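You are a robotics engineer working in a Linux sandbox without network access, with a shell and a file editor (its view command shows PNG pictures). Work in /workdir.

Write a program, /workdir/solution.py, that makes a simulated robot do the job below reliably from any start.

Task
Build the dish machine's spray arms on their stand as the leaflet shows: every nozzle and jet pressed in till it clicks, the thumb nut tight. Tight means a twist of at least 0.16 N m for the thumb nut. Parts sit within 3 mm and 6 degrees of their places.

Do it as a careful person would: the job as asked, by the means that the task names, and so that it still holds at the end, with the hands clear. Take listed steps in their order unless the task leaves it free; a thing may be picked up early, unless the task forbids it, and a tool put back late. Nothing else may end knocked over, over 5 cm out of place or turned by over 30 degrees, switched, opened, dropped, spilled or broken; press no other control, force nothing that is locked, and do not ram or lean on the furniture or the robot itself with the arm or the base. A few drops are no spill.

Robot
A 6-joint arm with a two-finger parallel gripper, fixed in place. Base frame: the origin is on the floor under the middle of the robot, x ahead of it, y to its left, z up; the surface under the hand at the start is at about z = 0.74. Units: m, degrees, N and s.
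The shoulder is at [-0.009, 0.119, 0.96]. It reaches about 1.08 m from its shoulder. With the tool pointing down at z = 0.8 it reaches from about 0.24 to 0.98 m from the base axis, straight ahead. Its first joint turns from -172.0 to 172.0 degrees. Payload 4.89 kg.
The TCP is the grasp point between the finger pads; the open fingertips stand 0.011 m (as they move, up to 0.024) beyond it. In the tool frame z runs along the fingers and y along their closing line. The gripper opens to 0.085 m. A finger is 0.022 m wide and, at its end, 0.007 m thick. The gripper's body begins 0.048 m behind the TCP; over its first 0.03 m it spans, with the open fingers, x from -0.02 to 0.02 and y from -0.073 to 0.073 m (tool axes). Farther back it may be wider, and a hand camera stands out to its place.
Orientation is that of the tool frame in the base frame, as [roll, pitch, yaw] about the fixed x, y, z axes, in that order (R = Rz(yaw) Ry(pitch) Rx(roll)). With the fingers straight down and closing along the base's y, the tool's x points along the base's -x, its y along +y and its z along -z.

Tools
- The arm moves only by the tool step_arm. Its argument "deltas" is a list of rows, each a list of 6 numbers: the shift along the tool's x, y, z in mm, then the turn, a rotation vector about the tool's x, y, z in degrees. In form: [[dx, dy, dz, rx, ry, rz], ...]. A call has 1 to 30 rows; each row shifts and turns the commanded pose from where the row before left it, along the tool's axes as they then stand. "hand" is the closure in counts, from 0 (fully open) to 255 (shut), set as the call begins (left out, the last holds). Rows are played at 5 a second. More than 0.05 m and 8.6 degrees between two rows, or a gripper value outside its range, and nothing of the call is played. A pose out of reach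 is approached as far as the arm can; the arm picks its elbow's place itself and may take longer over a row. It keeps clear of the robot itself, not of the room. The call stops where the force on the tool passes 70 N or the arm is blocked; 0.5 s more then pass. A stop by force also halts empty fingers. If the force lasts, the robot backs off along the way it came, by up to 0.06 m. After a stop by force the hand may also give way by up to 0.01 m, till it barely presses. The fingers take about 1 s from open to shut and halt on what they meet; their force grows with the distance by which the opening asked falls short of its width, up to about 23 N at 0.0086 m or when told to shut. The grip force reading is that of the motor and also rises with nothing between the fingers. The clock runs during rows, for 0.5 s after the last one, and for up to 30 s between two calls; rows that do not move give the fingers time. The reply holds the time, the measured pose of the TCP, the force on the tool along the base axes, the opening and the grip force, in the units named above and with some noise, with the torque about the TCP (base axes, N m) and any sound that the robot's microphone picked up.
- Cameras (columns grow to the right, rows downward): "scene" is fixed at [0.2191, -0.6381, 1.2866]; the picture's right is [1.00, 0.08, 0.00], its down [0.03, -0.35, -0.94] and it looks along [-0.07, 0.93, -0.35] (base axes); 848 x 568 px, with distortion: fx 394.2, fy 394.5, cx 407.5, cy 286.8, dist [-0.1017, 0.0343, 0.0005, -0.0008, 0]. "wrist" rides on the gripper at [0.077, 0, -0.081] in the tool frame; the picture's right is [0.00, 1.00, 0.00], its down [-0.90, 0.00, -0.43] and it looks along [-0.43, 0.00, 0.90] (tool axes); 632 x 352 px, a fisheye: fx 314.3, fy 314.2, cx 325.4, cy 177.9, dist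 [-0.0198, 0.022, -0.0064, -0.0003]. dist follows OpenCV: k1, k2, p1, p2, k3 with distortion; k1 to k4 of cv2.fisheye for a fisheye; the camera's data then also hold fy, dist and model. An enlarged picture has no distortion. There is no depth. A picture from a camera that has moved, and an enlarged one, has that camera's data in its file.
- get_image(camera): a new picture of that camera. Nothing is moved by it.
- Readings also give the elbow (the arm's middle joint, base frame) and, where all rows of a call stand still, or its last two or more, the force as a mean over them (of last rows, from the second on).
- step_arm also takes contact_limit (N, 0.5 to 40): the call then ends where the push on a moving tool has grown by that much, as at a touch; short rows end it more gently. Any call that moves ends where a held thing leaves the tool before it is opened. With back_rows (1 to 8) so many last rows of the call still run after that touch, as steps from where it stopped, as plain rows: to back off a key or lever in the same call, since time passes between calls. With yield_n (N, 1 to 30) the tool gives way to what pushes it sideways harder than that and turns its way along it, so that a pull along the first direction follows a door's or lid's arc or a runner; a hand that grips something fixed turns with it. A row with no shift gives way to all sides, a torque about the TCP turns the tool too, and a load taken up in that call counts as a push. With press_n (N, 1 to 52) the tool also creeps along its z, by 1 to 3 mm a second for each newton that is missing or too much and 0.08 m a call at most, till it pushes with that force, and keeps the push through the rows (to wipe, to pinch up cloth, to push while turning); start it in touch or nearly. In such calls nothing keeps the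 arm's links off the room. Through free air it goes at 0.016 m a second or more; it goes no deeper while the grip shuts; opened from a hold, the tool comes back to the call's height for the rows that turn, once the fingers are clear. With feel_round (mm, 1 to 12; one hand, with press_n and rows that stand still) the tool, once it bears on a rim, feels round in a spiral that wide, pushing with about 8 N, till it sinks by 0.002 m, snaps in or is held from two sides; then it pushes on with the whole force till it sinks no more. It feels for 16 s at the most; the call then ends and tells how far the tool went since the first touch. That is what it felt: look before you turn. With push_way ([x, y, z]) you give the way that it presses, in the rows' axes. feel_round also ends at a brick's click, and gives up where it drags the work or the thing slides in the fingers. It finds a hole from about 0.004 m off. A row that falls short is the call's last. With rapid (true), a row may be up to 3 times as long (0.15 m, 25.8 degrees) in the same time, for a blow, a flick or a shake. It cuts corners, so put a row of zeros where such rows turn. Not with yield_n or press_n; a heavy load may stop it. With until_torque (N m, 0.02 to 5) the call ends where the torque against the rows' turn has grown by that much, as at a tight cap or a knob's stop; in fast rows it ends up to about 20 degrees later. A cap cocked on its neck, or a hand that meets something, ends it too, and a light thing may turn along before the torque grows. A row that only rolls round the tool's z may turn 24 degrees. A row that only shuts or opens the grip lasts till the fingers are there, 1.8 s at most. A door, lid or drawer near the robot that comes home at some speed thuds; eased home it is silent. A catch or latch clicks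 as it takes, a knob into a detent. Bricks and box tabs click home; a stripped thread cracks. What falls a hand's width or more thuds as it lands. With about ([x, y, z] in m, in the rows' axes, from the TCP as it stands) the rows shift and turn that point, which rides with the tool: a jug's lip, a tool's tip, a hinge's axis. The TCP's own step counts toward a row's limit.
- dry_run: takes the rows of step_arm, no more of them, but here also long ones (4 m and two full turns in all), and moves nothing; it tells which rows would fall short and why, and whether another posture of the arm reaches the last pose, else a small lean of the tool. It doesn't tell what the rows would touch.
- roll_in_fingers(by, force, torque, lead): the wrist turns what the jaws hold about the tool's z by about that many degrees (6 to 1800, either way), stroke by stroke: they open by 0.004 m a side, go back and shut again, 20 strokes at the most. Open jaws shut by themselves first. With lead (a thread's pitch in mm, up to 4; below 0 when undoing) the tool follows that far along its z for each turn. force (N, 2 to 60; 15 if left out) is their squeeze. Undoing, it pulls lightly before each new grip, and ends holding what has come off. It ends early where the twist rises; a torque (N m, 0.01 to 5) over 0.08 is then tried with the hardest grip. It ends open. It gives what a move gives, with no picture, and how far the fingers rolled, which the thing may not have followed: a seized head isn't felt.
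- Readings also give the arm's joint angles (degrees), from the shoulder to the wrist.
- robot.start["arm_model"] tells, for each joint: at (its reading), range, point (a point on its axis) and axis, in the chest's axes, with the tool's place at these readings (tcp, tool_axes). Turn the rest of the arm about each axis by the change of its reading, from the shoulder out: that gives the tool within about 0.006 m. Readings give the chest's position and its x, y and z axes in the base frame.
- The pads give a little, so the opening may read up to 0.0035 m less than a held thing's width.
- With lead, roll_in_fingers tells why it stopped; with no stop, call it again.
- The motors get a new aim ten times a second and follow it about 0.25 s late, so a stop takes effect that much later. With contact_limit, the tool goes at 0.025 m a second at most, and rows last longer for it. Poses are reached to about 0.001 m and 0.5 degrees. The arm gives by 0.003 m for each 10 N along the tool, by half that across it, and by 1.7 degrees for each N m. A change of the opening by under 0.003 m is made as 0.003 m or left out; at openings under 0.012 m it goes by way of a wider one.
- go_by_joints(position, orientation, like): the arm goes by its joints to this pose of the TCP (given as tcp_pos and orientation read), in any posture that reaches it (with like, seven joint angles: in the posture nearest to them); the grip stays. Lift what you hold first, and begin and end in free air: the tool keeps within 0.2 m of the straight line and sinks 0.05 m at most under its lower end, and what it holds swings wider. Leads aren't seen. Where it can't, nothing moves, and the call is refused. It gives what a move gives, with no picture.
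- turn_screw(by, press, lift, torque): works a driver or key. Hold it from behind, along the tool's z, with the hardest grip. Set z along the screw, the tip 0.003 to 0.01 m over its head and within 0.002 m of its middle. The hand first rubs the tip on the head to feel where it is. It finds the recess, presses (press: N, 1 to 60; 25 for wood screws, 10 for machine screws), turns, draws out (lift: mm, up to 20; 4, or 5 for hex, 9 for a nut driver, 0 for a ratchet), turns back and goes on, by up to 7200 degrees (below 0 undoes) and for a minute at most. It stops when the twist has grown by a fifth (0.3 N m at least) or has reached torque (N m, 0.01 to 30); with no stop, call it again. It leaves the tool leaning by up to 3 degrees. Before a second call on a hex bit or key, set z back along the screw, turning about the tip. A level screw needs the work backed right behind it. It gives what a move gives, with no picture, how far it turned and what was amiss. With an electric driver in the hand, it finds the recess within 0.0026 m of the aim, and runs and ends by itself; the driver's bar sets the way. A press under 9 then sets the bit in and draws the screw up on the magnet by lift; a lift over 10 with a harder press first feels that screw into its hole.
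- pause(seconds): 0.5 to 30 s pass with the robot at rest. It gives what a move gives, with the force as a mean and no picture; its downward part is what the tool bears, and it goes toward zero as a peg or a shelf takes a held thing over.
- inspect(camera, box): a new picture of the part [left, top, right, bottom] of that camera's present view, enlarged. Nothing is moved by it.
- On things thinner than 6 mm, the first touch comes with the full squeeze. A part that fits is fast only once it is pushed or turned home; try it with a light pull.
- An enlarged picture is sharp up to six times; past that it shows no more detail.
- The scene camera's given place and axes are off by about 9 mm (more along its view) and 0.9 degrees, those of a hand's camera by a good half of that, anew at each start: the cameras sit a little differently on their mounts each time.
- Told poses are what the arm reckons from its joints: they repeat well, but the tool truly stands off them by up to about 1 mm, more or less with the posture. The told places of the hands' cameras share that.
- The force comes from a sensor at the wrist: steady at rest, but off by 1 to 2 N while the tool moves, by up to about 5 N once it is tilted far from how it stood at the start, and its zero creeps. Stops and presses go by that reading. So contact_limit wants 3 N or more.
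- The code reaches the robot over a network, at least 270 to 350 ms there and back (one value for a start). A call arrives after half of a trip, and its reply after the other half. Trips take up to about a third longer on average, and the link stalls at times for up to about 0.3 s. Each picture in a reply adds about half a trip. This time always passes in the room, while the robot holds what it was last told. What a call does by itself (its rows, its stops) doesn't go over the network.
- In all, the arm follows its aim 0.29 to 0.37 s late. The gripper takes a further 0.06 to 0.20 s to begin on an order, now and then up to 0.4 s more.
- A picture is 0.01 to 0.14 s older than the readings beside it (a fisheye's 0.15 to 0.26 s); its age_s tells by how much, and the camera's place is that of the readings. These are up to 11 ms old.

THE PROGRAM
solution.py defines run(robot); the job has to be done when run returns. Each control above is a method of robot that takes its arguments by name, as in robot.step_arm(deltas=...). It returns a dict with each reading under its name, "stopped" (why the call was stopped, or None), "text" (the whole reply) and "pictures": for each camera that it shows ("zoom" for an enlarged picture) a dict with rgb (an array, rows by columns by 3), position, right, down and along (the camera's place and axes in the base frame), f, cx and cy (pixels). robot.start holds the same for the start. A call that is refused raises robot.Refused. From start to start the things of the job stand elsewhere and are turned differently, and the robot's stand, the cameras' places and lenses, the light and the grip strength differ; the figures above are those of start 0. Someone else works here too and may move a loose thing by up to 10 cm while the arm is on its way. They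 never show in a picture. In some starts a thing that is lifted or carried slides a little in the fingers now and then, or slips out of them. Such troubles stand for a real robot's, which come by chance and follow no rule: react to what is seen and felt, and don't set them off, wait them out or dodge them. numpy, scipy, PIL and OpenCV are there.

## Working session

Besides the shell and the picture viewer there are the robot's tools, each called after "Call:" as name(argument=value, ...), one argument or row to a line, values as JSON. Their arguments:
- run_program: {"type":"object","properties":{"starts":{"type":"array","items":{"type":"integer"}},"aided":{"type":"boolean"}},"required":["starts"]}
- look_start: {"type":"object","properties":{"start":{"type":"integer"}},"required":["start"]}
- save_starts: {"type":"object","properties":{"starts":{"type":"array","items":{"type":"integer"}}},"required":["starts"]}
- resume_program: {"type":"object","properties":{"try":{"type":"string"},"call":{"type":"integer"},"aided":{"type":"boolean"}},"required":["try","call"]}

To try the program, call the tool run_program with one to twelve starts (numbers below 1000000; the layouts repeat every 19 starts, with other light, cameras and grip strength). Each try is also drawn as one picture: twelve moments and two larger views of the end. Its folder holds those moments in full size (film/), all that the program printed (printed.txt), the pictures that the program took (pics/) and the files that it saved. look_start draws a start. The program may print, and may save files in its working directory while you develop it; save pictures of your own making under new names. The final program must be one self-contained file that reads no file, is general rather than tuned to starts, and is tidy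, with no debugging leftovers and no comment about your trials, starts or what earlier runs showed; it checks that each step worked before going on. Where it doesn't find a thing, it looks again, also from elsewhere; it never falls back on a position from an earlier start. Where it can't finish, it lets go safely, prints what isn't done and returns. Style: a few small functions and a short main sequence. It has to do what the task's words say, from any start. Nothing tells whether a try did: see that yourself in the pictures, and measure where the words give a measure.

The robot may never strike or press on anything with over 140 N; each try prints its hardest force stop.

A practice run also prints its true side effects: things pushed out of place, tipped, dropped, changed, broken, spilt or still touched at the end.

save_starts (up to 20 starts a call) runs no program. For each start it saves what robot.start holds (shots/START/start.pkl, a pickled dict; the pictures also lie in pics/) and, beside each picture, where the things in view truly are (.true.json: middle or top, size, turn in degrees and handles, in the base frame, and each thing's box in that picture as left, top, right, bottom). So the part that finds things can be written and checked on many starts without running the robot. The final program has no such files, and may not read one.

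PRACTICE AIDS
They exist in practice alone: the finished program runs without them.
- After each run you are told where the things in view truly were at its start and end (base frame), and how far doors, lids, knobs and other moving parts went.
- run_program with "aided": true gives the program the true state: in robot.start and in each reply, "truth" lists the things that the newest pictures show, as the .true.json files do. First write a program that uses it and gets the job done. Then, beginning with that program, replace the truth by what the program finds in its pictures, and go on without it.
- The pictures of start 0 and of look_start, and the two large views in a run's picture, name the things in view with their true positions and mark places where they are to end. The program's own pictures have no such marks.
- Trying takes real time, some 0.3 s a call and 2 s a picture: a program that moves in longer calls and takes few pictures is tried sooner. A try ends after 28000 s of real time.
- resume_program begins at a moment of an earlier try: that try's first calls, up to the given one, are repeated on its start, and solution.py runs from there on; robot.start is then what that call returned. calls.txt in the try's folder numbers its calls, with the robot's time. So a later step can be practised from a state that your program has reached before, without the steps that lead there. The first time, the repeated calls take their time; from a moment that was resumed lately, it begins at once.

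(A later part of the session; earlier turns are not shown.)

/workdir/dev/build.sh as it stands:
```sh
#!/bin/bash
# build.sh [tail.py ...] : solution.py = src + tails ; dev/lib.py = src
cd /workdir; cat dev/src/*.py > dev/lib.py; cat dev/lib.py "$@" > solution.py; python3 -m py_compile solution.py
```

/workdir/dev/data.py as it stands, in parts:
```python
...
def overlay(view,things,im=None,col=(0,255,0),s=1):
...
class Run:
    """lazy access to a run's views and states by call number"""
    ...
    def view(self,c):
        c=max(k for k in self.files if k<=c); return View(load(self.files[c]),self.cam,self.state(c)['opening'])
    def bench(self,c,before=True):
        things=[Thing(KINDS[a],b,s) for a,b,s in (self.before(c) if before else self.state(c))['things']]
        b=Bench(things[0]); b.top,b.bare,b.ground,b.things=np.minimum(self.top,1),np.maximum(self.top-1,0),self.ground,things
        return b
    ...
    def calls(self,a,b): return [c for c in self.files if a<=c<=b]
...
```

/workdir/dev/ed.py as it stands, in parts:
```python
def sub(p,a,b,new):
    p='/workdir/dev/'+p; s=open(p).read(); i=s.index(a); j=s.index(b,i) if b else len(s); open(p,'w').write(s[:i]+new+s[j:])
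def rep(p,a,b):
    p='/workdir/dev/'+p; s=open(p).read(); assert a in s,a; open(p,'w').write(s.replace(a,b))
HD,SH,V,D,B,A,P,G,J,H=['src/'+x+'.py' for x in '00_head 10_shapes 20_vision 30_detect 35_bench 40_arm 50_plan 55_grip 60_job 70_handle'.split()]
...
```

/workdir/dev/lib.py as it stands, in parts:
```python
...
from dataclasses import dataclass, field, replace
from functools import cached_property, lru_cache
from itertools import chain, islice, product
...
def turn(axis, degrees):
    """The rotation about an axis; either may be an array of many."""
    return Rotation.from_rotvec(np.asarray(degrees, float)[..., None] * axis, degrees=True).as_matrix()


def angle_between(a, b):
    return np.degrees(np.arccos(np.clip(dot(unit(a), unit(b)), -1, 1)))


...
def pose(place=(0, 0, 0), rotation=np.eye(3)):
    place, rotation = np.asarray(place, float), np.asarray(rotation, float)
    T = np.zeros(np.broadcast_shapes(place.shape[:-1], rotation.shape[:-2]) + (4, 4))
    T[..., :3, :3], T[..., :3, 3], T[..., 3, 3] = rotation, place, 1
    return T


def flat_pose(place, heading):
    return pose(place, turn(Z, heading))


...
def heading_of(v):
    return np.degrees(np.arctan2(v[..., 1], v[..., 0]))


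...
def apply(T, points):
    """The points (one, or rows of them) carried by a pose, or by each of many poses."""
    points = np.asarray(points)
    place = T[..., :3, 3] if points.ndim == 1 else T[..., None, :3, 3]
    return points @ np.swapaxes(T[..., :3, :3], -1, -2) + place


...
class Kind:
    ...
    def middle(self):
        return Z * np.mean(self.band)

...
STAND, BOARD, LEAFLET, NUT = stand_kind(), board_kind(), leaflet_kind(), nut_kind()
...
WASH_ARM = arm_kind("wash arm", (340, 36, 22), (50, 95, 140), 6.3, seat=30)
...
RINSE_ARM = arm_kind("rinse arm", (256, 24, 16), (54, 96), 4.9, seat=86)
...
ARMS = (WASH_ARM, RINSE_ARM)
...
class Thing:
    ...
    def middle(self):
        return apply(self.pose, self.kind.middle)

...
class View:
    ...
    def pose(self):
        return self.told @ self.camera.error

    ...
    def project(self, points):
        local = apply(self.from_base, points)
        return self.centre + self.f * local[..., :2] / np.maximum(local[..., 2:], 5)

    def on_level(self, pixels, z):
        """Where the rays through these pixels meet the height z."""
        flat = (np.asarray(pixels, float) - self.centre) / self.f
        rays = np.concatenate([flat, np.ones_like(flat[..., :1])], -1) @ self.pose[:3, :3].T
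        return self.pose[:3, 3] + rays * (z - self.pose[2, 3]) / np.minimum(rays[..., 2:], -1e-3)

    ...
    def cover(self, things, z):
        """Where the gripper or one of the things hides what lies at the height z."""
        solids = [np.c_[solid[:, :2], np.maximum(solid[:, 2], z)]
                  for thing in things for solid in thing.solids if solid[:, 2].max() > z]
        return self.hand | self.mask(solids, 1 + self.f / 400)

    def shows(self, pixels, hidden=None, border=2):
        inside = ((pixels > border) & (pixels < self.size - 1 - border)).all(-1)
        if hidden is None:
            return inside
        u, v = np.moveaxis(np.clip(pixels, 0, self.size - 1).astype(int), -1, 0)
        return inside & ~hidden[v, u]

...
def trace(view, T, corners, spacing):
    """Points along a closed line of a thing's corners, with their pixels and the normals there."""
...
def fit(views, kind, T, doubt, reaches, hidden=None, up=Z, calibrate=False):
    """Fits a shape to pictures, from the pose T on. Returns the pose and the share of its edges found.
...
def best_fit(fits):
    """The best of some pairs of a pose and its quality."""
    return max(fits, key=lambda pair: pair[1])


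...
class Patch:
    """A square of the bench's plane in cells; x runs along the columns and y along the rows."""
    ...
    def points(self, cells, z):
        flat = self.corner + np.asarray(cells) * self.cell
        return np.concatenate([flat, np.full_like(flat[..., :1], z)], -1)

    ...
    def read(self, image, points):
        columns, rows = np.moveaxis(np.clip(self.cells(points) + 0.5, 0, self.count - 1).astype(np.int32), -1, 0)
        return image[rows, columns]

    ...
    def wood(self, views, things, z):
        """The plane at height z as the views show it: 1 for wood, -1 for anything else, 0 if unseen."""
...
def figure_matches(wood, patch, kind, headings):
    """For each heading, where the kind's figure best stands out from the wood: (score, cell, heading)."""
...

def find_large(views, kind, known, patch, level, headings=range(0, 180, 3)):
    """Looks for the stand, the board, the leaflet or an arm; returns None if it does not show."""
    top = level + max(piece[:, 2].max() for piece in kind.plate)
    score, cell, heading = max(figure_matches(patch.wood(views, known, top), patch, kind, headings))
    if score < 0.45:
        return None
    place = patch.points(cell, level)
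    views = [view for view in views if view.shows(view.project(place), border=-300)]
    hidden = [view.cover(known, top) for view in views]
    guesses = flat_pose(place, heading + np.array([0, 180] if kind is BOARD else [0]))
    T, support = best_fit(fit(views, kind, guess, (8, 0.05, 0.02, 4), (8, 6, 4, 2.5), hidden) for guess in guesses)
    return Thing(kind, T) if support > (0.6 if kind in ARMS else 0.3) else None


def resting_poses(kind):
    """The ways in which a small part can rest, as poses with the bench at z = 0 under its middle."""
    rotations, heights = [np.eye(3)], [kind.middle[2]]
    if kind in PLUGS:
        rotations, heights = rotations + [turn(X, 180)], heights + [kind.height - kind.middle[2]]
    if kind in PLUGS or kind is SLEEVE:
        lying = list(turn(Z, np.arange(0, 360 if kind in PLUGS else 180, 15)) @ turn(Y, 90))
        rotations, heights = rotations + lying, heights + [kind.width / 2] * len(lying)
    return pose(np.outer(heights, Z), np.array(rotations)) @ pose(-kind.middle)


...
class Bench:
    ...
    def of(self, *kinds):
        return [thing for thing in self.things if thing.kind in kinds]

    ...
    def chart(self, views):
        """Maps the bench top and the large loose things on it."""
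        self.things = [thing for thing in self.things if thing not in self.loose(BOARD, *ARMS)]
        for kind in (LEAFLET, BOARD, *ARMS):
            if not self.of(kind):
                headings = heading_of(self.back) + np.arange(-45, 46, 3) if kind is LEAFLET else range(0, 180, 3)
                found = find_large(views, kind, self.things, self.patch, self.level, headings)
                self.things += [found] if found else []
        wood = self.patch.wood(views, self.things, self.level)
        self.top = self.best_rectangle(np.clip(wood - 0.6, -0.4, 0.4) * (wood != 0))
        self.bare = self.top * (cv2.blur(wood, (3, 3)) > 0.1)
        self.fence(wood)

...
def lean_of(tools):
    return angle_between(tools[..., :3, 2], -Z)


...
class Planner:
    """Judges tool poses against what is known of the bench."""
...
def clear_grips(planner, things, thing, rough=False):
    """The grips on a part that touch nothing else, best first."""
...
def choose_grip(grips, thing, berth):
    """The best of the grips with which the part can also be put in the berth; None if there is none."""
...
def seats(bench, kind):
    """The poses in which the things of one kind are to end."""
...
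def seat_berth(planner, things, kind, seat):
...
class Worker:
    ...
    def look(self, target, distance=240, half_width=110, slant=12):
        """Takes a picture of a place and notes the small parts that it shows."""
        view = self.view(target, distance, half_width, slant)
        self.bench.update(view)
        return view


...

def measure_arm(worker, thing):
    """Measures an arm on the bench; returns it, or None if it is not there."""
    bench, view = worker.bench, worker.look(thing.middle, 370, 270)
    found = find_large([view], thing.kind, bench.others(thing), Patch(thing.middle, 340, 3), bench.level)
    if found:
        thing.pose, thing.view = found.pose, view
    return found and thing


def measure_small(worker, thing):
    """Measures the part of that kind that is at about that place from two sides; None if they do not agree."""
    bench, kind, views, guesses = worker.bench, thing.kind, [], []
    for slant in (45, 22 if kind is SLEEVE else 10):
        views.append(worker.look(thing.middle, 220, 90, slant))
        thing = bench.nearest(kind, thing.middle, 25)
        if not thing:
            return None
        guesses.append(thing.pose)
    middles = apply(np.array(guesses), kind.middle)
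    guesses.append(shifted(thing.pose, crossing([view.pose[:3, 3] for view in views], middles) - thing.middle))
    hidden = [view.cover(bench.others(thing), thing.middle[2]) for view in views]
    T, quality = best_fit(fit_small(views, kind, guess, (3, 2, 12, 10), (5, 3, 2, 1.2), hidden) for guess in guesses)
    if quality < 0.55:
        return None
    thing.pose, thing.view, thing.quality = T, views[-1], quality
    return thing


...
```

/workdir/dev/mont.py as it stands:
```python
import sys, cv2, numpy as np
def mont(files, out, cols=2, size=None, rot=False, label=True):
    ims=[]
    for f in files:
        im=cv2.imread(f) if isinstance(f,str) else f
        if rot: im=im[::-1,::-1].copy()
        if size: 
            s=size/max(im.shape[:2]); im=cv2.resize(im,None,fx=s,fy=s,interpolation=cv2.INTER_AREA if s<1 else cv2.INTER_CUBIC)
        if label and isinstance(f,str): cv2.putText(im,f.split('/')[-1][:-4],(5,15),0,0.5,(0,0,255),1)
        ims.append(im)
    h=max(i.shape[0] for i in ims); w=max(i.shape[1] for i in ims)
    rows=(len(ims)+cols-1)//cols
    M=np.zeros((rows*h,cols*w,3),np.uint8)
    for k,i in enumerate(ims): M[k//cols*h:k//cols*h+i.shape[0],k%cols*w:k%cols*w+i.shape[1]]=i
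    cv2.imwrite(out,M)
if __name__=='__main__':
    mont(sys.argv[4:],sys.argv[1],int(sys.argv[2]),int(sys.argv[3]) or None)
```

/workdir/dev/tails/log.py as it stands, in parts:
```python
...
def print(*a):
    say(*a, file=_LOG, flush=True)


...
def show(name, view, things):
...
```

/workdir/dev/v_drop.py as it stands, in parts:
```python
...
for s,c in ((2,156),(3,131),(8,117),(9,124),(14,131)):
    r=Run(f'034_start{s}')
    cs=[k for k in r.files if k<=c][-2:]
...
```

View /workdir/v/armdrops.png

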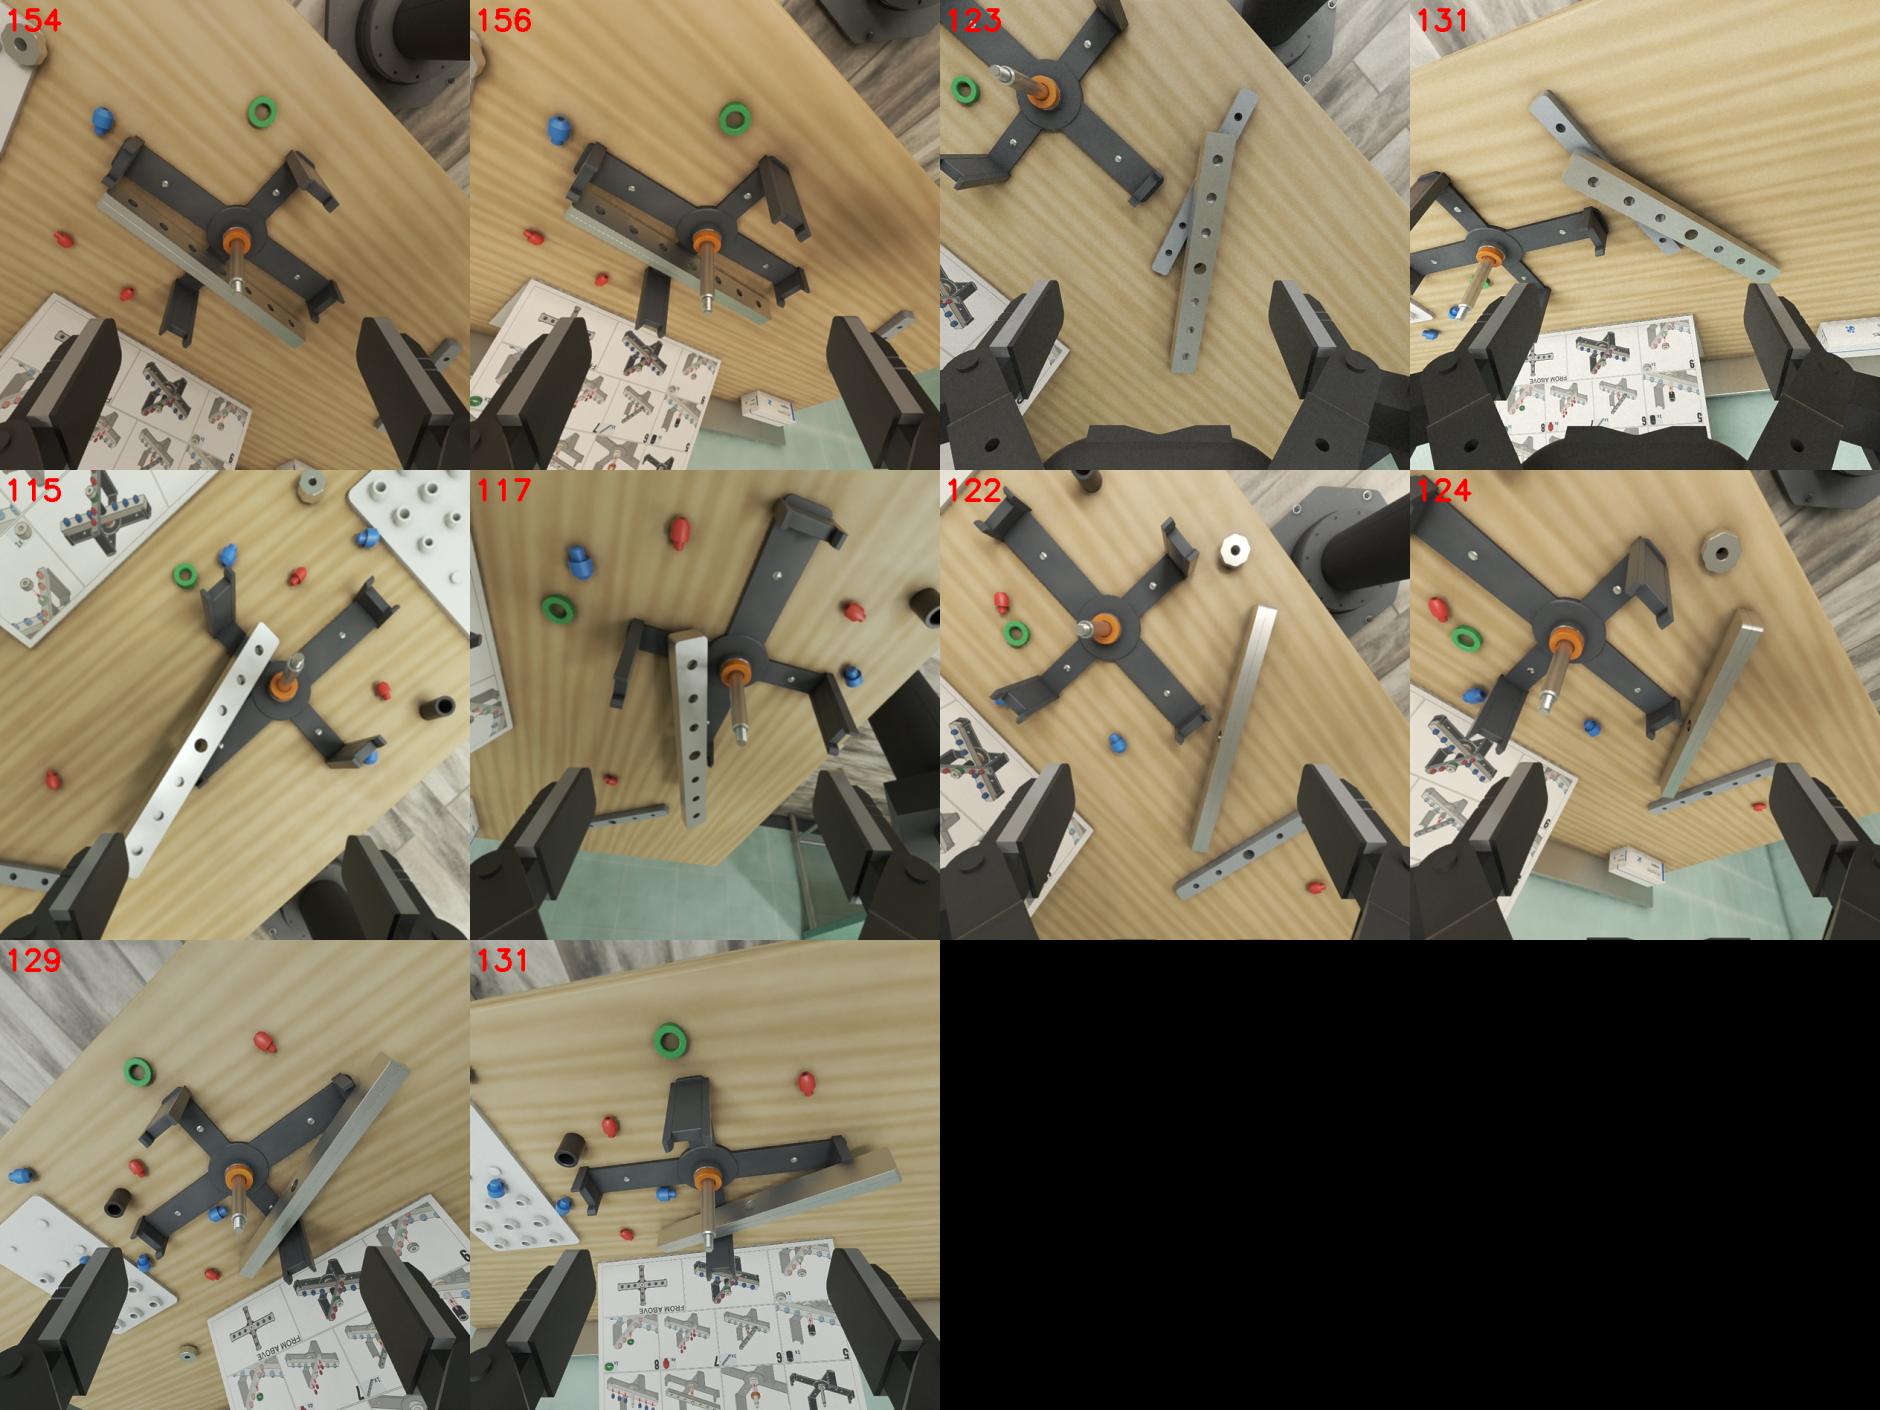

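```bash
cd /workdir && cat dev/tr.sh; grep -l "Trying again" runs/0{25,26,27,29,30}_*/printed.txt | while read f; do echo "$f: $(grep 'Trying again' $f | tr '\n' '|' | cut -c1-300)"; done; sed -n 1,126p dev/tails/trace.py | head -130
```

```text
#!/bin/bash
# tr.sh NNN : the retries of each start of a run
for d in /workdir/runs/$1_start*; do echo "== $(basename $d) $(grep -c DONE $d/trace.txt)"; grep -n "^Trying\|^Stopped\|Traceback\|thud\|work_in -> False" $d/trace.txt | cut -c1-110; done


def _wrap(name, before=None, after=None):
    f = globals()[name]

    def g(*a, **k):
        if before:
            print(f"[{CALLS[0]}] {name}", before(*a, **k))
        r = f(*a, **k)
        if after:
            s = after(r, *a, **k)
            if s is not None:
                print(f"[{CALLS[0]}] {name} ->", s)
        return r
    globals()[name] = g


def _th(t):
    return f"{t.kind.name} {t.middle} tilt {angle_between(t.axis, Z):.0f} q{t.quality:.2f}"


def _tool(T):
    return f"lean {lean_of(T):.0f}{'T' if T[2, 0] > 0 else 'U'}"


def _held(w):
    h = w.held
    return f"mid {h.middle} slant {np.degrees(np.arctan2(h.axis[0], -h.axis[2])):.1f} skew {np.degrees(h.axis[1]):.1f} q{h.quality:.2f} w{w.arm.opening:.1f}"


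def _dump(w, name):
    b = w.bench
    pickle.dump((w.arm.camera.error, w.arm.camera.gain, b.top + b.bare, b.ground, [(x.kind.name, x.pose) for x in b.things]), open(name, "wb"))


def _inhand(r, w):
    show("hand", r, [Thing(w.held.kind, r.tool @ w.held.pose)])
    return _held(w)


def _again(r, w, t):
    return _th(t)


def _survey(r, w):
    _dump(w, "bench.pkl")
    e = w.arm.camera.error
    return f"stand {w.bench.stand[:3, 3]} cam {e[:3, 3]} {rv(e)} counts {[len(w.bench.of(k)) for k in (BOARD, LEAFLET, *ORDER)]} cpu {time.process_time():.0f}"


_wrap("survey", after=_survey)
_wrap("search", before=None, after=lambda r, w, k, **o: None if len(w.bench.loose(k)) == w.bench.lacking(k) else f"{k.name} {[x.middle for x in w.bench.loose(k)]} lacking {w.bench.lacking(k)}")
_wrap("sweep", before=lambda w, *a: "")
_wrap("examine", after=lambda r, w, t: _th(r))
_wrap("set_aside", before=lambda w, t: (_dump(w, f"b{CALLS[0]}.pkl"), t.kind.name)[1])
_wrap("take", before=lambda w, t, g: f"{_tool(g.tool)} cost {g.cost:.1f} room {g.opening - t.kind.width:.0f}{' ROUGH' if g.rough else ''} cover {pad_cover(t.kind, (inverse(g.tool) @ t.pose)[None])[0]}")
_wrap("measure_again", after=_again)
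_wrap("measure_in_hand", before=None, after=_inhand)
_wrap("hole_shift", after=lambda r, *a: r)
_wrap("sink", after=lambda r, arm, goal, e: f"left {r:.1f} at {arm.pose[:2, 3]} track {(arm.pose - goal)[:2, 3]}")
_wrap("work_in", after=lambda r, w, tool, e: f"{r} {_tool(tool)} off {w.arm.pose[:3, 3] - tool[:3, 3]} enough {e:.1f} F {np.array(w.arm.reading['wrist_force'])}")
_wrap("height_over_seat", after=lambda r, w, k, s: f"{k.name} {r if r is None else round(r, 1)}")
_wrap("press_home", after=lambda r, w, *a: f"{w.arm.heard}")
_wrap("install", after=lambda r, w, k, s: f"DONE {k.name} t {w.arm.reading['clock']:.0f} cpu {time.process_time():.0f}")
_push = Arm.push


def _pushed(self, force, poses=None, **o):
    p = self.pose
    _push(self, force, poses, **o)
    extra = [l for l in self.reading["text"].split("\n") if not re.match(r"(clock|tcp_pos|orientation|wrist_force|torque|gripper_|joint|elbow|chest|mean force)", l)]
    print(f"[{CALLS[0]}]   push {force} {o} moved {self.pose[:3, 3] - p[:3, 3]} z {self.pose[2, 3]:.1f} F {np.array(self.reading['wrist_force'])} {' '.join(extra)[:200]}")


Arm.push = _pushed


_pic0 = Arm.picture
_W = []
_init = Worker.__init__


def _init2(self, robot):
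    _init(self, robot)
    _W.append(self)


Worker.__init__ = _init2
_STATES = {}
CAP = [1500]


def _state():
    w = _W[-1] if _W else None
    if w and w.bench:
        _STATES[CALLS[0]] = dict(things=[(x.kind.name, x.pose, x.seated) for x in w.bench.things], aim=w.arm.aim, opening=w.arm.opening,
                                 held=w.held and (w.held.kind.name, w.held.pose))
        pickle.dump(_STATES, open("states.pkl", "wb"))


_call1 = Arm.call


def _call2(self, control, **a):
    if CALLS[0] > CAP[0]:
        raise RuntimeError('call cap')
    _state()
    return _call1(self, control, **a)


Arm.call = _call2
_wrap("lay_down", after=lambda r, w, b: f"{w.bench.things[-1].middle}")


_run = run


def run(robot):
    import traceback
    try:
        _run(robot)
    except Exception:
        print(traceback.format_exc())
        say(traceback.format_exc()[-600:])
    lines = open("trace.txt").read().split("\n")
    say("done", sum("DONE" in l for l in lines), "troubles", sum(l.startswith("Trying") for l in lines), "|", lines[-2][:150])
```

```bash
cd /workdir && ls runs | sed 's/_start.*//' | sort | uniq -c | tail -12; for r in 026 027 029 030; do grep -H "^Trying" runs/${r}_*/trace.txt | cut -c1-170; done | grep -i "held\|fingers\|left" 
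```

```text
     10 023
      9 024
      3 025
     10 026
      1 027
      3 028
     10 029
     12 030
      6 031
      1 032
      8 033
      6 034
runs/026_start40/trace.txt:Trying again, as the rinse jet cannot be put down the way it is held.
runs/026_start41/trace.txt:Trying again, as the fingers met something over the wash nozzle.
runs/026_start42/trace.txt:Trying again, as the wash nozzle cannot be put down the way it is held.
runs/026_start44/trace.txt:Trying again, as the rinse jet is not in the fingers.
runs/026_start46/trace.txt:Trying again, as the wash nozzle cannot be put down the way it is held.
runs/026_start47/trace.txt:Trying again, as the wash nozzle cannot be put down the way it is held.
runs/029_start47/trace.txt:Trying again, as the wash nozzle does not sit well in the fingers.
runs/029_start51/trace.txt:Trying again, as the arm did not get there (stopped in row 6: the held thing left the tool; the commanded pose is now the measured one).
runs/029_start54/trace.txt:Trying again, as the spacer sleeve is not in the fingers.
runs/029_start55/trace.txt:Trying again, as the arm did not get there (stopped in row 9: the held thing left the tool; the commanded pose is now the measured one).
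runs/029_start55/trace.txt:Trying again, as the arm did not get there (stopped in row 9: the held thing left the tool; the commanded pose is now the measured one).
runs/029_start56/trace.txt:Trying again, as the wash arm is not held by its sides.
runs/030_start57/trace.txt:Trying again, as the arm did not get there (stopped in row 18: the held thing left the tool; the commanded pose is now the measured one).
runs/030_start59/trace.txt:Trying again, as the rinse jet is not in the fingers.
runs/030_start60/trace.txt:Trying again, as the arm did not get there (stopped in row 8: the held thing left the tool; the commanded pose is now the measured one).
runs/030_start65/trace.txt:Trying again, as the arm did not get there (stopped in row 5: the held thing left the tool; the commanded pose is now the measured one).
```

```bash
cd /workdir && for f in runs/026_start44 runs/029_start51 runs/029_start54 runs/029_start55 runs/029_start56 runs/030_start57 runs/030_start59 runs/030_start60 runs/030_start65; do echo "== $f"; grep -B4 -A3 "^Trying again, as the arm did not\|^Trying.*not in the fingers\|^Trying.*not held" $f/trace.txt | cut -c1-170; done
```

```text
== runs/026_start44
[102] examine -> rinse jet [ 462.4 -237.3  749.5] tilt 91 q0.99
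[102] set_aside rinse jet
[102] take lean 24T cost 0.8 room 10 cover 9.5
[104] measure_again -> rinse jet [ 462.4 -237.7  750.4] tilt 88 q0.99
Trying again, as the rinse jet is not in the fingers.
[116] examine -> top washer [ 595.3 -321.6  750.9] tilt 20 q0.90
[116] set_aside top washer
[116] take lean 16T cost 1.9 room 10 cover 6.5
== runs/029_start51
[518] take lean 24U cost 4.6 room 10 cover 8.0
[520] measure_again -> rinse jet [624.4 197.5 748.7] tilt 91 q0.97
[525] measure_in_hand -> mid [-4.4 -0.2 22.2] slant 67.9 skew 0.6 q0.96 w15.6
  [526] step_arm n22 {} pos [615.9 207.  822.1] F [ 1.  -0.7  1.3] T [0.06, 0.07, -0.04] w 0.0 stop stopped in row 6: the held thing left the tool; the commanded pose is 
Trying again, as the arm did not get there (stopped in row 6: the held thing left the tool; the commanded pose is now the measured one).
[531] height_over_seat -> rinse jet None
[539] examine -> rinse jet [637.8 150.9 748.9] tilt 89 q0.99
[539] take lean 22U cost 4.6 room 10 cover 7.5
== runs/029_start54
[308] install -> DONE wash nozzle t 763 cpu 111
[312] examine -> spacer sleeve [439.5 207.2 758.1] tilt 0 q0.78
[312] take lean 30T cost 0.1 room 10 cover 15.5
[315] measure_again -> spacer sleeve [439.6 207.1 758.2] tilt 0 q0.78
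Trying again, as the spacer sleeve is not in the fingers.
[323] height_over_seat -> spacer sleeve None
[333] examine -> spacer sleeve [467.5 150.7 758.3] tilt 0 q0.81
[333] take lean 30T cost 0.1 room 10 cover 15.5
== runs/029_start55
[178] take lean 24U cost 3.7 room 10 cover 9.0
[180] measure_again -> wash nozzle [578.1 331.2 750.9] tilt 91 q0.84
[185] measure_in_hand -> mid [-6.6 -0.2 20.8] slant 67.0 skew -0.3 q1.00 w19.9
  [186] step_arm n24 {} pos [552.9 332.1 830. ] F [0.4 1.1 0.7] T [-0.1, 0.08, 0.01] w 0.0 stop stopped in row 9: the held thing left the tool; the commanded pose is now 
Trying again, as the arm did not get there (stopped in row 9: the held thing left the tool; the commanded pose is now the measured one).
[191] height_over_seat -> wash nozzle None
[199] examine -> wash nozzle [484.7 393.8 751.3] tilt 91 q0.95
[199] take lean 31U cost 3.7 room 10 cover 9.5
--
[277] take lean 14T cost 0.4 room 10 cover 12.0
[279] measure_again -> wash nozzle [475.8 227.5 751.6] tilt 89 q0.81
[284] measure_in_hand -> mid [-0.5 -0.2 17.1] slant 105.1 skew 0.1 q0.92 w19.9
  [285] step_arm n20 {} pos [356.1 392.3 813.1] F [0.4 0.2 1.3] T [0.03, 0.06, 0.0] w 0.0 stop stopped in row 9: the held thing left the tool; the commanded pose is now t
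Trying again, as the arm did not get there (stopped in row 9: the held thing left the tool; the commanded pose is now the measured one).
[290] height_over_seat -> wash nozzle None
[298] examine -> wash nozzle [406.4 425.9 757.7] tilt 1 q0.86
[298] take lean 1T cost 0.5 room 10 cover 11.5
== runs/029_start56
[89] examine -> wash arm [490.9 311.1 752.4] tilt 0 q0.00
[89] take lean 30T cost 1.4 room 10 cover 19.5
[91] measure_again -> wash arm [490.9 311.6 752.4] tilt 0 q0.00
  [95] step_arm n3 {} pos [483.  330.7 796.9] F [0.5 1.1 1. ] T [-0.01, 0.01, -0.12] w 9.2 stop stopped in row 3: the held thing left the tool; the commanded pose is now 
Trying again, as the wash arm is not held by its sides.
[100] height_over_seat -> wash arm None
[100] sweep 
[120] examine -> wash arm [491.3 312.  752.4] tilt 0 q0.00
== runs/030_start57
[300] take lean 37T cost 0.0 room 10 cover 9.5
[303] measure_again -> wash nozzle [902.9 278.  750.8] tilt 92 q0.97
  [308] step_arm n21 {} pos [345.  435.5 807.8] F [ 1.  -1.9  1.4] T [0.17, 0.19, 0.1] w 0.0 stop stopped in row 18: the held thing left the tool; the commanded pose is n
     text: joints allow a turn about the tool's z of: [40.0, -310.0] | heard: thud | stopped in row 18: the held thing left the tool; the commanded pose is now the measur
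Trying again, as the arm did not get there (stopped in row 18: the held thing left the tool; the commanded pose is now the measured one).
[313] height_over_seat -> wash nozzle None
[321] examine -> wash nozzle [390.4 447.8 751.3] tilt 91 q0.98
[321] take lean 24U cost 6.9 room 10 cover 9.0
== runs/030_start59
[441] examine -> rinse jet [733.7 207.8 749.8] tilt 90 q0.95
[441] take lean 22U cost 4.6 room 10 cover 8.0
[443] measure_again -> rinse jet [733.6 207.6 750.4] tilt 91 q0.95
  [447] step_arm n3 {} pos [728.  197.1 798.8] F [ 0.2  1.1 -0.5] T [-0.15, 0.0, -0.09] w 0.0 stop stopped in row 3: the held thing left the tool; the commanded pose is n
Trying again, as the rinse jet is not in the fingers.
[452] height_over_seat -> rinse jet None
[460] examine -> rinse jet [737.3 206.1 750.1] tilt 90 q0.91
[460] take lean 23U cost 5.1 room 10 cover 7.5
== runs/030_start60
[145] examine -> wash nozzle [447.  474.3 751.4] tilt 91 q0.99
[145] take lean 31U cost 3.7 room 10 cover 9.5
[147] measure_again -> wash nozzle [447.  474.3 751.3] tilt 91 q0.99
  [152] step_arm n23 {} pos [458.4 415.4 856.7] F [-0.3 -0.5 -0.7] T [-0.01, 0.03, 0.03] w 0.0 stop stopped in row 8: the held thing left the tool; the commanded pose is 
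Trying again, as the arm did not get there (stopped in row 8: the held thing left the tool; the commanded pose is now the measured one).
[157] height_over_seat -> wash nozzle None
[167] examine -> top washer [539.9 287.1 745.6] tilt 1 q0.92
[167] set_aside top washer
== runs/030_start65
[411] examine -> rinse jet [697.  247.4 748.4] tilt 91 q0.96
[411] take lean 24U cost 5.1 room 10 cover 7.5
[413] measure_again -> rinse jet [696.9 247.4 748.4] tilt 91 q0.96
  [418] step_arm n22 {} pos [684.  253.1 819.6] F [0.  0.3 0.1] T [-0.03, -0.06, 0.01] w 0.0 stop stopped in row 5: the held thing left the tool; the commanded pose is no
Trying again, as the arm did not get there (stopped in row 5: the held thing left the tool; the commanded pose is now the measured one).
[423] height_over_seat -> rinse jet None
[431] examine -> rinse jet [410.1 554.2 748.9] tilt 88 q0.94
[431] take lean 21U cost 4.1 room 10 cover 8.0
```

```bash
cd /workdir && cat > dev/t_tilt.py <<'EOF'
from data import *
import time
def find_raised(views, kind, known, patch, level, raised):
    top = level + raised + kind.height
    score, cell, heading = max(figure_matches(patch.wood(views, known, top), patch, kind, range(0,180,3)))
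    place = patch.points(cell, level + raised)
    views = [view for view in views if view.shows(view.project(place), border=-300)]
    hidden = [view.cover(known, top) for view in views]
    tilt=np.degrees(raised/kind.plate[0][:,0].max())
    guesses = flat_pose(place, heading) @ pose(rotation=turn(Y,[0,tilt,-tilt]))
    doubt=(8,6,3,4) if raised else (8,0.05,0.02,4)
    T, support = best_fit(fit(views, kind, guess, doubt, (8, 8, 6, 6, 4, 2.5), hidden) for guess in guesses)
    return score,T,support
ims=[]
for s,c in ((2,115),(2,156),(3,131),(8,117),(9,124),(14,131)):
    r=Run(f'034_start{s}')
    b=r.bench(c); known=[t for t in b.things if t.kind is not WASH_ARM]
    wide=[r.view(k) for k in [k for k in r.files if k<=c][-2:]]
    lines=open(r.folder+'/trace.txt').read().split('\n')
    sw=[int(l[1:l.index(']')]) for l in lines if '] sweep' in l and int(l[1:l.index(']')])>c][0]
    sweepv=[r.view(k) for k in r.calls(sw,sw+17)][:10]
    for name,views in (('sweep',sweepv),('one',wide[:1]),('two',wide)):
        out=[]
        for raised in (0,12,24,36):
            t=time.time(); sc,T,q=find_raised(views,WASH_ARM,known,b.patch if name=='sweep' else Patch(wide[0].on_level(wide[0].size/2,760),340,3),b.level,raised)
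            out.append((q,T))
            print(s,c,name,len(views),raised,f'score {sc:.2f} q {q:.2f}',apply(T,WASH_ARM.middle),f'tilt {angle_between(T[:3,2],Z):.1f} t {time.time()-t:.1f}',flush=True)
        q,T=max(out,key=lambda x:x[0])
        im=overlay(wide[1],[Thing(WASH_ARM,T)]); cv2.putText(im,f'{s} {name} {q:.2f}',(5,40),0,1.2,(0,0,255),3); ims.append(im)
mont(ims,'/workdir/v/tilt.png',6,320)
EOF
cd dev && ./build.sh && timeout 550 python3 t_tilt.py
```

```text
2 115 sweep 10 0 score 0.72 q 0.44 [524.1 290.1 752. ] tilt 0.0 t 3.6
2 115 sweep 10 12 score 0.60 q 0.76 [521.7 288.1 759.1] tilt 2.7 t 3.2
2 115 sweep 10 24 score 0.54 q 0.76 [521.7 288.1 759.1] tilt 2.7 t 3.2
2 115 sweep 10 36 score 0.57 q 0.46 [654.8 426.5 786.6] tilt 8.7 t 3.1
2 115 one 1 0 score 0.75 q 0.72 [523.9 290.6 752. ] tilt 0.0 t 0.5
2 115 one 1 12 score 0.75 q 0.78 [521.5 287.9 758.9] tilt 1.7 t 0.4
2 115 one 1 24 score 0.70 q 0.49 [499.8 212.1 787. ] tilt 9.0 t 0.5
2 115 one 1 36 score 0.66 q 0.51 [494.9 211.  797.3] tilt 5.9 t 0.5
2 115 two 2 0 score 0.81 q 0.56 [523.9 290.  752. ] tilt 0.0 t 0.6
2 115 two 2 12 score 0.75 q 0.75 [521.1 287.7 759.4] tilt 1.7 t 0.5
2 115 two 2 24 score 0.69 q 0.74 [521.  287.7 759.6] tilt 1.7 t 0.5
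2 115 two 2 36 score 0.60 q 0.65 [515.3 291.4 761.5] tilt 3.1 t 0.6
2 156 sweep 10 0 score 0.45 q 0.35 [1216.5  -43.3  752. ] tilt 0.0 t 3.3
2 156 sweep 10 12 score 0.59 q 0.26 [509.7 225.9 755.9] tilt 1.3 t 3.4
2 156 sweep 10 24 score 0.54 q 0.18 [507.6 224.5 765.4] tilt 9.6 t 3.3
2 156 sweep 10 36 score 0.57 q 0.35 [662.4 425.9 781.8] tilt 17.4 t 3.2
2 156 one 1 0 score 0.46 q 0.55 [541.4 288.4 752. ] tilt 0.0 t 0.5
2 156 one 1 12 score 0.71 q 0.43 [495.1 218.3 775.9] tilt 11.0 t 0.5
2 156 one 1 24 score 0.71 q 0.47 [491.5 216.  785. ] tilt 9.0 t 0.4
2 156 one 1 36 score 0.72 q 0.51 [512.4 190.2 792. ] tilt 7.8 t 0.5
2 156 two 2 0 score 0.48 q 0.26 [548. 285. 752.] tilt 0.0 t 0.5
2 156 two 2 12 score 0.68 q 0.31 [503.  220.3 752.2] tilt 8.8 t 0.5
2 156 two 2 24 score 0.61 q 0.28 [495.2 215.5 773.3] tilt 10.9 t 0.6
2 156 two 2 36 score 0.53 q 0.27 [510.7 193.9 784.3] tilt 13.4 t 0.5
3 131 sweep 10 0 score 0.67 q 0.43 [262.6 517.8 752. ] tilt 0.0 t 3.6
3 131 sweep 10 12 score 0.70 q 0.86 [262.7 517.7 763.7] tilt 8.7 t 3.4
3 131 sweep 10 24 score 0.69 q 0.59 [260.8 505.5 764.3] tilt 9.1 t 3.3
3 131 sweep 10 36 score 0.62 q 0.38 [259.5 496.  779. ] tilt 7.4 t 4.0
3 131 one 1 0 score 0.64 q 0.78 [260.7 521.2 752. ] tilt 0.0 t 0.5
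3 131 one 1 12 score 0.60 q 0.92 [262.  517.7 764.1] tilt 3.1 t 0.5
3 131 one 1 24 score 0.67 q 0.51 [261.  493.5 780.6] tilt 8.6 t 0.5
3 131 one 1 36 score 0.63 q 0.63 [265.2 504.9 791.9] tilt 4.5 t 0.5
3 131 two 2 0 score 0.64 q 0.54 [260.7 521.2 752. ] tilt 0.0 t 0.6
3 131 two 2 12 score 0.69 q 0.93 [263.1 517.9 762.9] tilt 9.2 t 0.5
3 131 two 2 24 score 0.65 q 0.93 [263.1 517.9 762.9] tilt 9.2 t 0.5
3 131 two 2 36 score 0.51 q 0.36 [429.5 296.4 789.9] tilt 14.5 t 0.6
8 117 sweep 10 0 score 0.64 q 0.36 [466.2 368.9 751.5] tilt 0.0 t 3.4
8 117 sweep 10 12 score 0.60 q 0.83 [462.  364.1 783.6] tilt 21.7 t 3.5
8 117 sweep 10 24 score 0.63 q 0.81 [461.8 363.8 785.7] tilt 22.9 t 3.5
8 117 sweep 10 36 score 0.65 q 0.79 [461.7 363.8 785.8] tilt 22.9 t 4.0
8 117 one 1 0 score 0.61 q 0.58 [465.1 361.9 751.5] tilt 0.0 t 0.7
8 117 one 1 12 score 0.57 q 0.87 [459.8 361.  781. ] tilt 6.7 t 0.6
8 117 one 1 24 score 0.57 q 0.88 [459.8 360.7 782.5] tilt 7.2 t 0.5
8 117 one 1 36 score 0.59 q 0.71 [449.7 365.4 784.9] tilt 7.5 t 0.5
8 117 two 2 0 score 0.75 q 0.37 [355.9 419.5 751.5] tilt 0.0 t 0.5
8 117 two 2 12 score 0.71 q 0.52 [372.4 408.6 774. ] tilt 2.9 t 0.5
8 117 two 2 24 score 0.69 q 0.62 [393.1 397.1 780.3] tilt 5.8 t 0.5
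8 117 two 2 36 score 0.68 q 0.64 [421.2 380.8 787.2] tilt 11.5 t 0.5
9 124 sweep 10 0 score 0.48 q 0.32 [1305.3  -21.9  751.8] tilt 0.0 t 3.2
9 124 sweep 10 12 score 0.68 q 0.23 [576.9 220.7 766.8] tilt 5.3 t 3.3
9 124 sweep 10 24 score 0.68 q 0.22 [578.7 218.5 768. ] tilt 4.1 t 3.2
9 124 sweep 10 36 score 0.65 q 0.20 [569.1 222.6 778.1] tilt 8.6 t 3.5
9 124 one 1 0 score 0.44 q 0.60 [421.6 357.4 751.8] tilt 0.0 t 0.7
9 124 one 1 12 score 0.72 q 0.34 [578.6 218.7 768.5] tilt 8.2 t 0.7
9 124 one 1 24 score 0.70 q 0.40 [574.5 220.3 787.5] tilt 11.9 t 0.7
9 124 one 1 36 score 0.68 q 0.45 [571.3 221.6 796.2] tilt 12.6 t 0.7
9 124 two 2 0 score 0.42 q 0.20 [414.7 364.1 751.8] tilt 0.0 t 0.7
9 124 two 2 12 score 0.59 q 0.27 [571.3 219.6 756.5] tilt 10.7 t 0.6
9 124 two 2 24 score 0.49 q 0.16 [567.8 216.6 767.7] tilt 9.3 t 0.6
9 124 two 2 36 score 0.41 q 0.15 [571.8 207.1 781.4] tilt 2.2 t 0.6
14 131 sweep 10 0 score 0.44 q 0.29 [552.3 488.8 752. ] tilt 0.0 t 4.4
14 131 sweep 10 12 score 0.57 q 0.37 [544.6 401.7 742.7] tilt 22.2 t 3.4
14 131 sweep 10 24 score 0.55 q 0.36 [558.1 388.3 743.4] tilt 22.3 t 3.3
14 131 sweep 10 36 score 0.53 q 0.42 [662.  546.5 767.3] tilt 5.7 t 3.2
14 131 one 1 0 score 0.48 q 0.20 [561.1 491.1 752. ] tilt 0.0 t 0.5
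14 131 one 1 12 score 0.57 q 0.34 [534.1 393.3 765.1] tilt 5.6 t 0.5
14 131 one 1 24 score 0.57 q 0.39 [502.8 416.7 779.1] tilt 9.9 t 0.5
14 131 one 1 36 score 0.58 q 0.46 [506.7 406.2 793.6] tilt 7.6 t 0.5
14 131 two 2 0 score 0.44 q 0.18 [557.5 493.  752. ] tilt 0.0 t 0.6
14 131 two 2 12 score 0.50 q 0.33 [542.5 395.2 746.5] tilt 8.9 t 0.6
14 131 two 2 24 score 0.41 q 0.27 [500.  418.3 777.5] tilt 11.3 t 0.6
14 131 two 2 36 score 0.43 q 0.35 [654.8 521.4 791.2] tilt 1.3 t 0.5
```

```bash
cd /workdir/dev && cat ed.py && python3 - <<'EOF'
from ed import *
sub(D,'def find_large(','def resting_poses(','''def find_large(views, kind, known, patch, level, raised=0, headings=range(0, 180, 3)):
    """Looks for the stand, the board, the leaflet or an arm; returns None if it does not show.

    A thing that is raised by about that many mm lies on something else, and may be tilted.
    """
    top = level + raised + max(piece[:, 2].max() for piece in kind.plate)
    score, cell, heading = max(figure_matches(patch.wood(views, known, top), patch, kind, headings))
    if score < 0.45:
        return None
    place = patch.points(cell, level + raised)
    views = [view for view in views if view.shows(view.project(place), border=-300)]
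    hidden = [view.cover(known, top) for view in views]
    turns = turn(Y, [0, 5, -5]) if raised else turn(Z, [0, 180] if kind is BOARD else [0])
    doubt, reaches = ((8, 6, 3, 4), (8, 8, 6, 6, 4, 2.5)) if raised else ((8, 0.05, 0.02, 4), (8, 6, 4, 2.5))
    T, support = best_fit(fit(views, kind, guess, doubt, reaches, hidden)
                          for guess in pose(place, turn(Z, heading) @ turns))
    return Thing(kind, T, quality=support) if support > (0.6 if kind in ARMS else 0.3) else None


def find_arm(views, kind, known, patch, level):
    """Looks for an arm flat on the bench and, failing that, on top of other things."""
    tries = (find_large(views, kind, known, patch, level, raised) for raised in (0, 12, 45))
    return next(filter(None, tries), None)


''')
EOF
grep -n "find_large" src/*.py t_*.py tails/*.py
```

```text
def sub(p,a,b,new):
    p='/workdir/dev/'+p; s=open(p).read(); i=s.index(a); j=s.index(b,i) if b else len(s); open(p,'w').write(s[:i]+new+s[j:])
def rep(p,a,b):
    p='/workdir/dev/'+p; s=open(p).read(); assert a in s,a; open(p,'w').write(s.replace(a,b))
HD,SH,V,D,B,A,P,G,J,H=['src/'+x+'.py' for x in '00_head 10_shapes 20_vision 30_detect 35_bench 40_arm 50_plan 55_grip 60_job 70_handle'.split()]
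T='tails/trace.py'
src/30_detect.py:61:def find_large(views, kind, known, patch, level, raised=0, headings=range(0, 180, 3)):
src/30_detect.py:82:    tries = (find_large(views, kind, known, patch, level, raised) for raised in (0, 12, 45))
src/35_bench.py:71:                found = find_large(views, kind, self.things, self.patch, self.level, headings)
src/60_job.py:72:        stand = find_large(views[-1:], STAND, [], Patch(views[-1].tool[:3, 3], 700, 4), BENCH_LEVEL)
src/60_job.py:179:    found = find_large([view], thing.kind, bench.others(thing), Patch(thing.middle, 340, 3), bench.level)
```

```bash
cd /workdir/dev && python3 - <<'EOF'
from ed import *
sub(D,'def find_large(','def resting_poses(','''def find_large(views, kind, known, patch, level, headings=range(0, 180, 3), raised=0):
    """Looks for the stand, the board, the leaflet or an arm; returns None if it does not show.

    A thing that is raised by about that many mm lies on something else, and may be tilted.
    """
    top = level + raised + max(piece[:, 2].max() for piece in kind.plate)
    score, cell, heading = max(figure_matches(patch.wood(views, known, top), patch, kind, headings))
    if score < 0.45:
        return None
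    place = patch.points(cell, level + raised)
    views = [view for view in views if view.shows(view.project(place), border=-300)]
    hidden = [view.cover(known, top) for view in views]
    turns = turn(Y, [0, 5, -5]) if raised else turn(Z, [0, 180] if kind is BOARD else [0])
    doubt, reaches = ((8, 6, 3, 4), (8, 8, 6, 6, 4, 2.5)) if raised else ((8, 0.05, 0.02, 4), (8, 6, 4, 2.5))
    T, support = best_fit(fit(views, kind, guess, doubt, reaches, hidden)
                          for guess in pose(place, turn(Z, heading) @ turns))
    return Thing(kind, T, quality=support) if support > (0.6 if kind in ARMS else 0.3) else None


def find_arm(views, kind, known, patch, level):
    """Looks for an arm flat on the bench and, failing that, on top of other things."""
    return next(filter(None, (find_large(views, kind, known, patch, level, raised=by) for by in (0, 12, 45))), None)


''')
sub(B,'        for kind in (LEAFLET, BOARD, *ARMS):','        wood = self.patch.wood','''        finders = {LEAFLET: partial(find_large, headings=heading_of(self.back) + np.arange(-45, 46, 3)),
                   BOARD: find_large, WASH_ARM: find_arm, RINSE_ARM: find_arm}
        for kind, find in finders.items():
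            found = None if self.of(kind) else find(views, kind, self.things, self.patch, self.level)
            self.things += [found] if found else []
''')
rep(HD,'from functools import cached_property, lru_cache','from functools import cached_property, lru_cache, partial')
sub(J,'def measure_arm(','def measure_small(','''def measure_arm(worker, thing):
    """Measures an arm from two sides, where it was or near there; returns it, or None if it does not show."""
    bench, others = worker.bench, worker.bench.others(thing)
    views = [worker.look(thing.middle, 370, 270, slant) for slant in (35, 12)]
    hidden = [view.cover(others, thing.middle[2]) for view in views]
    T, support = fit(views, thing.kind, thing.pose, (4, 1, 0.5, 2), (6, 4, 2.5), hidden)
    found = find_arm(views, thing.kind, others, Patch(thing.middle, 340, 3), bench.level)
    if found and found.quality > support - 0.1:
        T, support = found.pose, found.quality
    if support < 0.6:
        return None
    thing.pose, thing.view, thing.quality = T, views[-1], support
    return thing


''')
EOF
cat > t_tilt2.py <<'EOF'
from data import *
import time
class W: pass
for s,c in ((2,115),(2,156),(3,131),(8,117),(9,124),(14,131),(16,104),(16,143),(16,195),(16,233)):
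    r=Run(f'034_start{s}')
    kind=RINSE_ARM if c>190 else WASH_ARM
    b=r.bench(c); known=[t for t in b.things if t.kind is not kind]
    wide=[r.view(k) for k in [k for k in r.files if k<=c][-2:]]
    lines=open(r.folder+'/trace.txt').read().split('\n')
    sw=[int(l[1:l.index(']')]) for l in lines if '] sweep' in l and int(l[1:l.index(']')])>c][0]
    sweepv=[r.view(k) for k in r.calls(sw,sw+17)][:10]
    t=time.time(); f=find_arm(sweepv,kind,known,b.patch,b.level)
    print(s,c,f and (f.middle,round(angle_between(f.axis,Z),1),round(f.quality,2)),round(time.time()-t,1))
    if f:
        w=W(); w.bench=b; b.things=known+[f]; it=iter(wide[::-1]); w.look=lambda *a: next(it)
        m=measure_arm(w,f)
        print('    measured',m and (m.middle,round(angle_between(m.axis,Z),1),round(m.quality,2)))
        if m:
            pl=Planner(r.kin,b); g=clear_grips(pl,b.things,m); berth=seat_berth(pl,b.others(m),kind,seats(b,kind)[0]); gg=choose_grip(g,m,berth)
            print('    grips',len(g),gg and (round(gg.cost,1),lean_of(gg.tool)))
EOF
./build.sh && timeout 550 python3 t_tilt2.py
```

```text
2 115 (array([521.7, 288.1, 759.1]), np.float64(2.7), np.float64(0.76)) 7.0
    measured (array([521.1, 287.7, 759.4]), np.float64(1.7), np.float64(0.75))
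    grips 254 (np.float64(1.4), np.float64(31.53400972911742))
2 156 None 9.6
3 131 (array([262.7, 517.7, 763.7]), np.float64(8.7), np.float64(0.86)) 6.5
    measured (array([263.1, 517.9, 762.9]), np.float64(9.2), np.float64(0.93))
    grips 543 (np.float64(1.1), np.float64(41.34543232682982))
8 117 (array([461.8, 363.8, 785.5]), np.float64(22.8), np.float64(0.8)) 6.5
    measured (array([461.7, 363.3, 785.5]), np.float64(22.8), np.float64(0.89))
    grips 275 (np.float64(4.4), np.float64(29.935539167370063))
9 124 None 9.6
14 131 None 9.9
16 104 (array([274.5, 632.9, 752.6]), np.float64(0.0), np.float64(0.91)) 3.9
    measured (array([274.3, 632.7, 752.5]), np.float64(0.0), np.float64(0.95))
    grips 624 (np.float64(1.2), np.float64(37.50089172178439))
16 143 None 9.7
16 195 (array([ 97.2, 606.3, 749.6]), np.float64(0.0), np.float64(0.92)) 2.6
    measured (array([ 96.9, 606.2, 749.5]), np.float64(0.0), np.float64(0.95))
    grips 700 (np.float64(3.1), np.float64(30.000254167541407))Traceback (most recent call last):
  File "/workdir/dev/t_tilt2.py", line 10, in <module>
    sw=[int(l[1:l.index(']')]) for l in lines if '] sweep' in l and int(l[1:l.index(']')])>c][0]
       ~~~~~~~~~~~~~~~~~~~~~~~~~~~~~~~~~~~~~~~~~~~~~~~~~~~~~~~~~~~~~~~~~~~~~~~~~~~~~~~~~~~~~~^^^
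IndexError: list index out of range
```

```bash
cd /workdir && sed -n 28,42p runs/034_start16/trace.txt | cut -c1-150
```

```text
[135] measure_in_hand -> mid [ 9.8  0.4 20.5] slant 30.1 skew -0.0 q0.78 w36.0
[137] FORCED DROP wash arm row 13/14 at [438.1 297.5 898.2] stand frame [ -0.2   0.8 156.7]
Trying again, as it was dropped.
[143] AFTER DROP wash arm
[145] height_over_seat -> wash arm 0.5
[145] install -> DONE wash arm t 399 cpu 101
[149] examine -> spacer sleeve [439.5 208.3 757.7] tilt 1 q0.61
[149] take lean 31T cost 0.1 room 10 cover 15.5
[151] measure_again -> spacer sleeve [440.  207.6 758.6] tilt 0 q0.61
[157] measure_in_hand -> mid [ 0.6  0.4 23.1] slant 29.8 skew -0.2 q1.00 w26.0
[160] sink -> left 56.4 at [438.5 285.5] track [ 0.2 -0.7]
[172] sink -> left 2.3 at [438.4 285.7] track [ 0.4 -1. ]
[172] work_in -> True lean 30T off [ 0.1 -0.5  2.3] enough 5.0 F [ 2.5 -5.3  0.8]
[176] height_over_seat -> spacer sleeve 0.4
[176] install -> DONE spacer sleeve t 469 cpu 109
```

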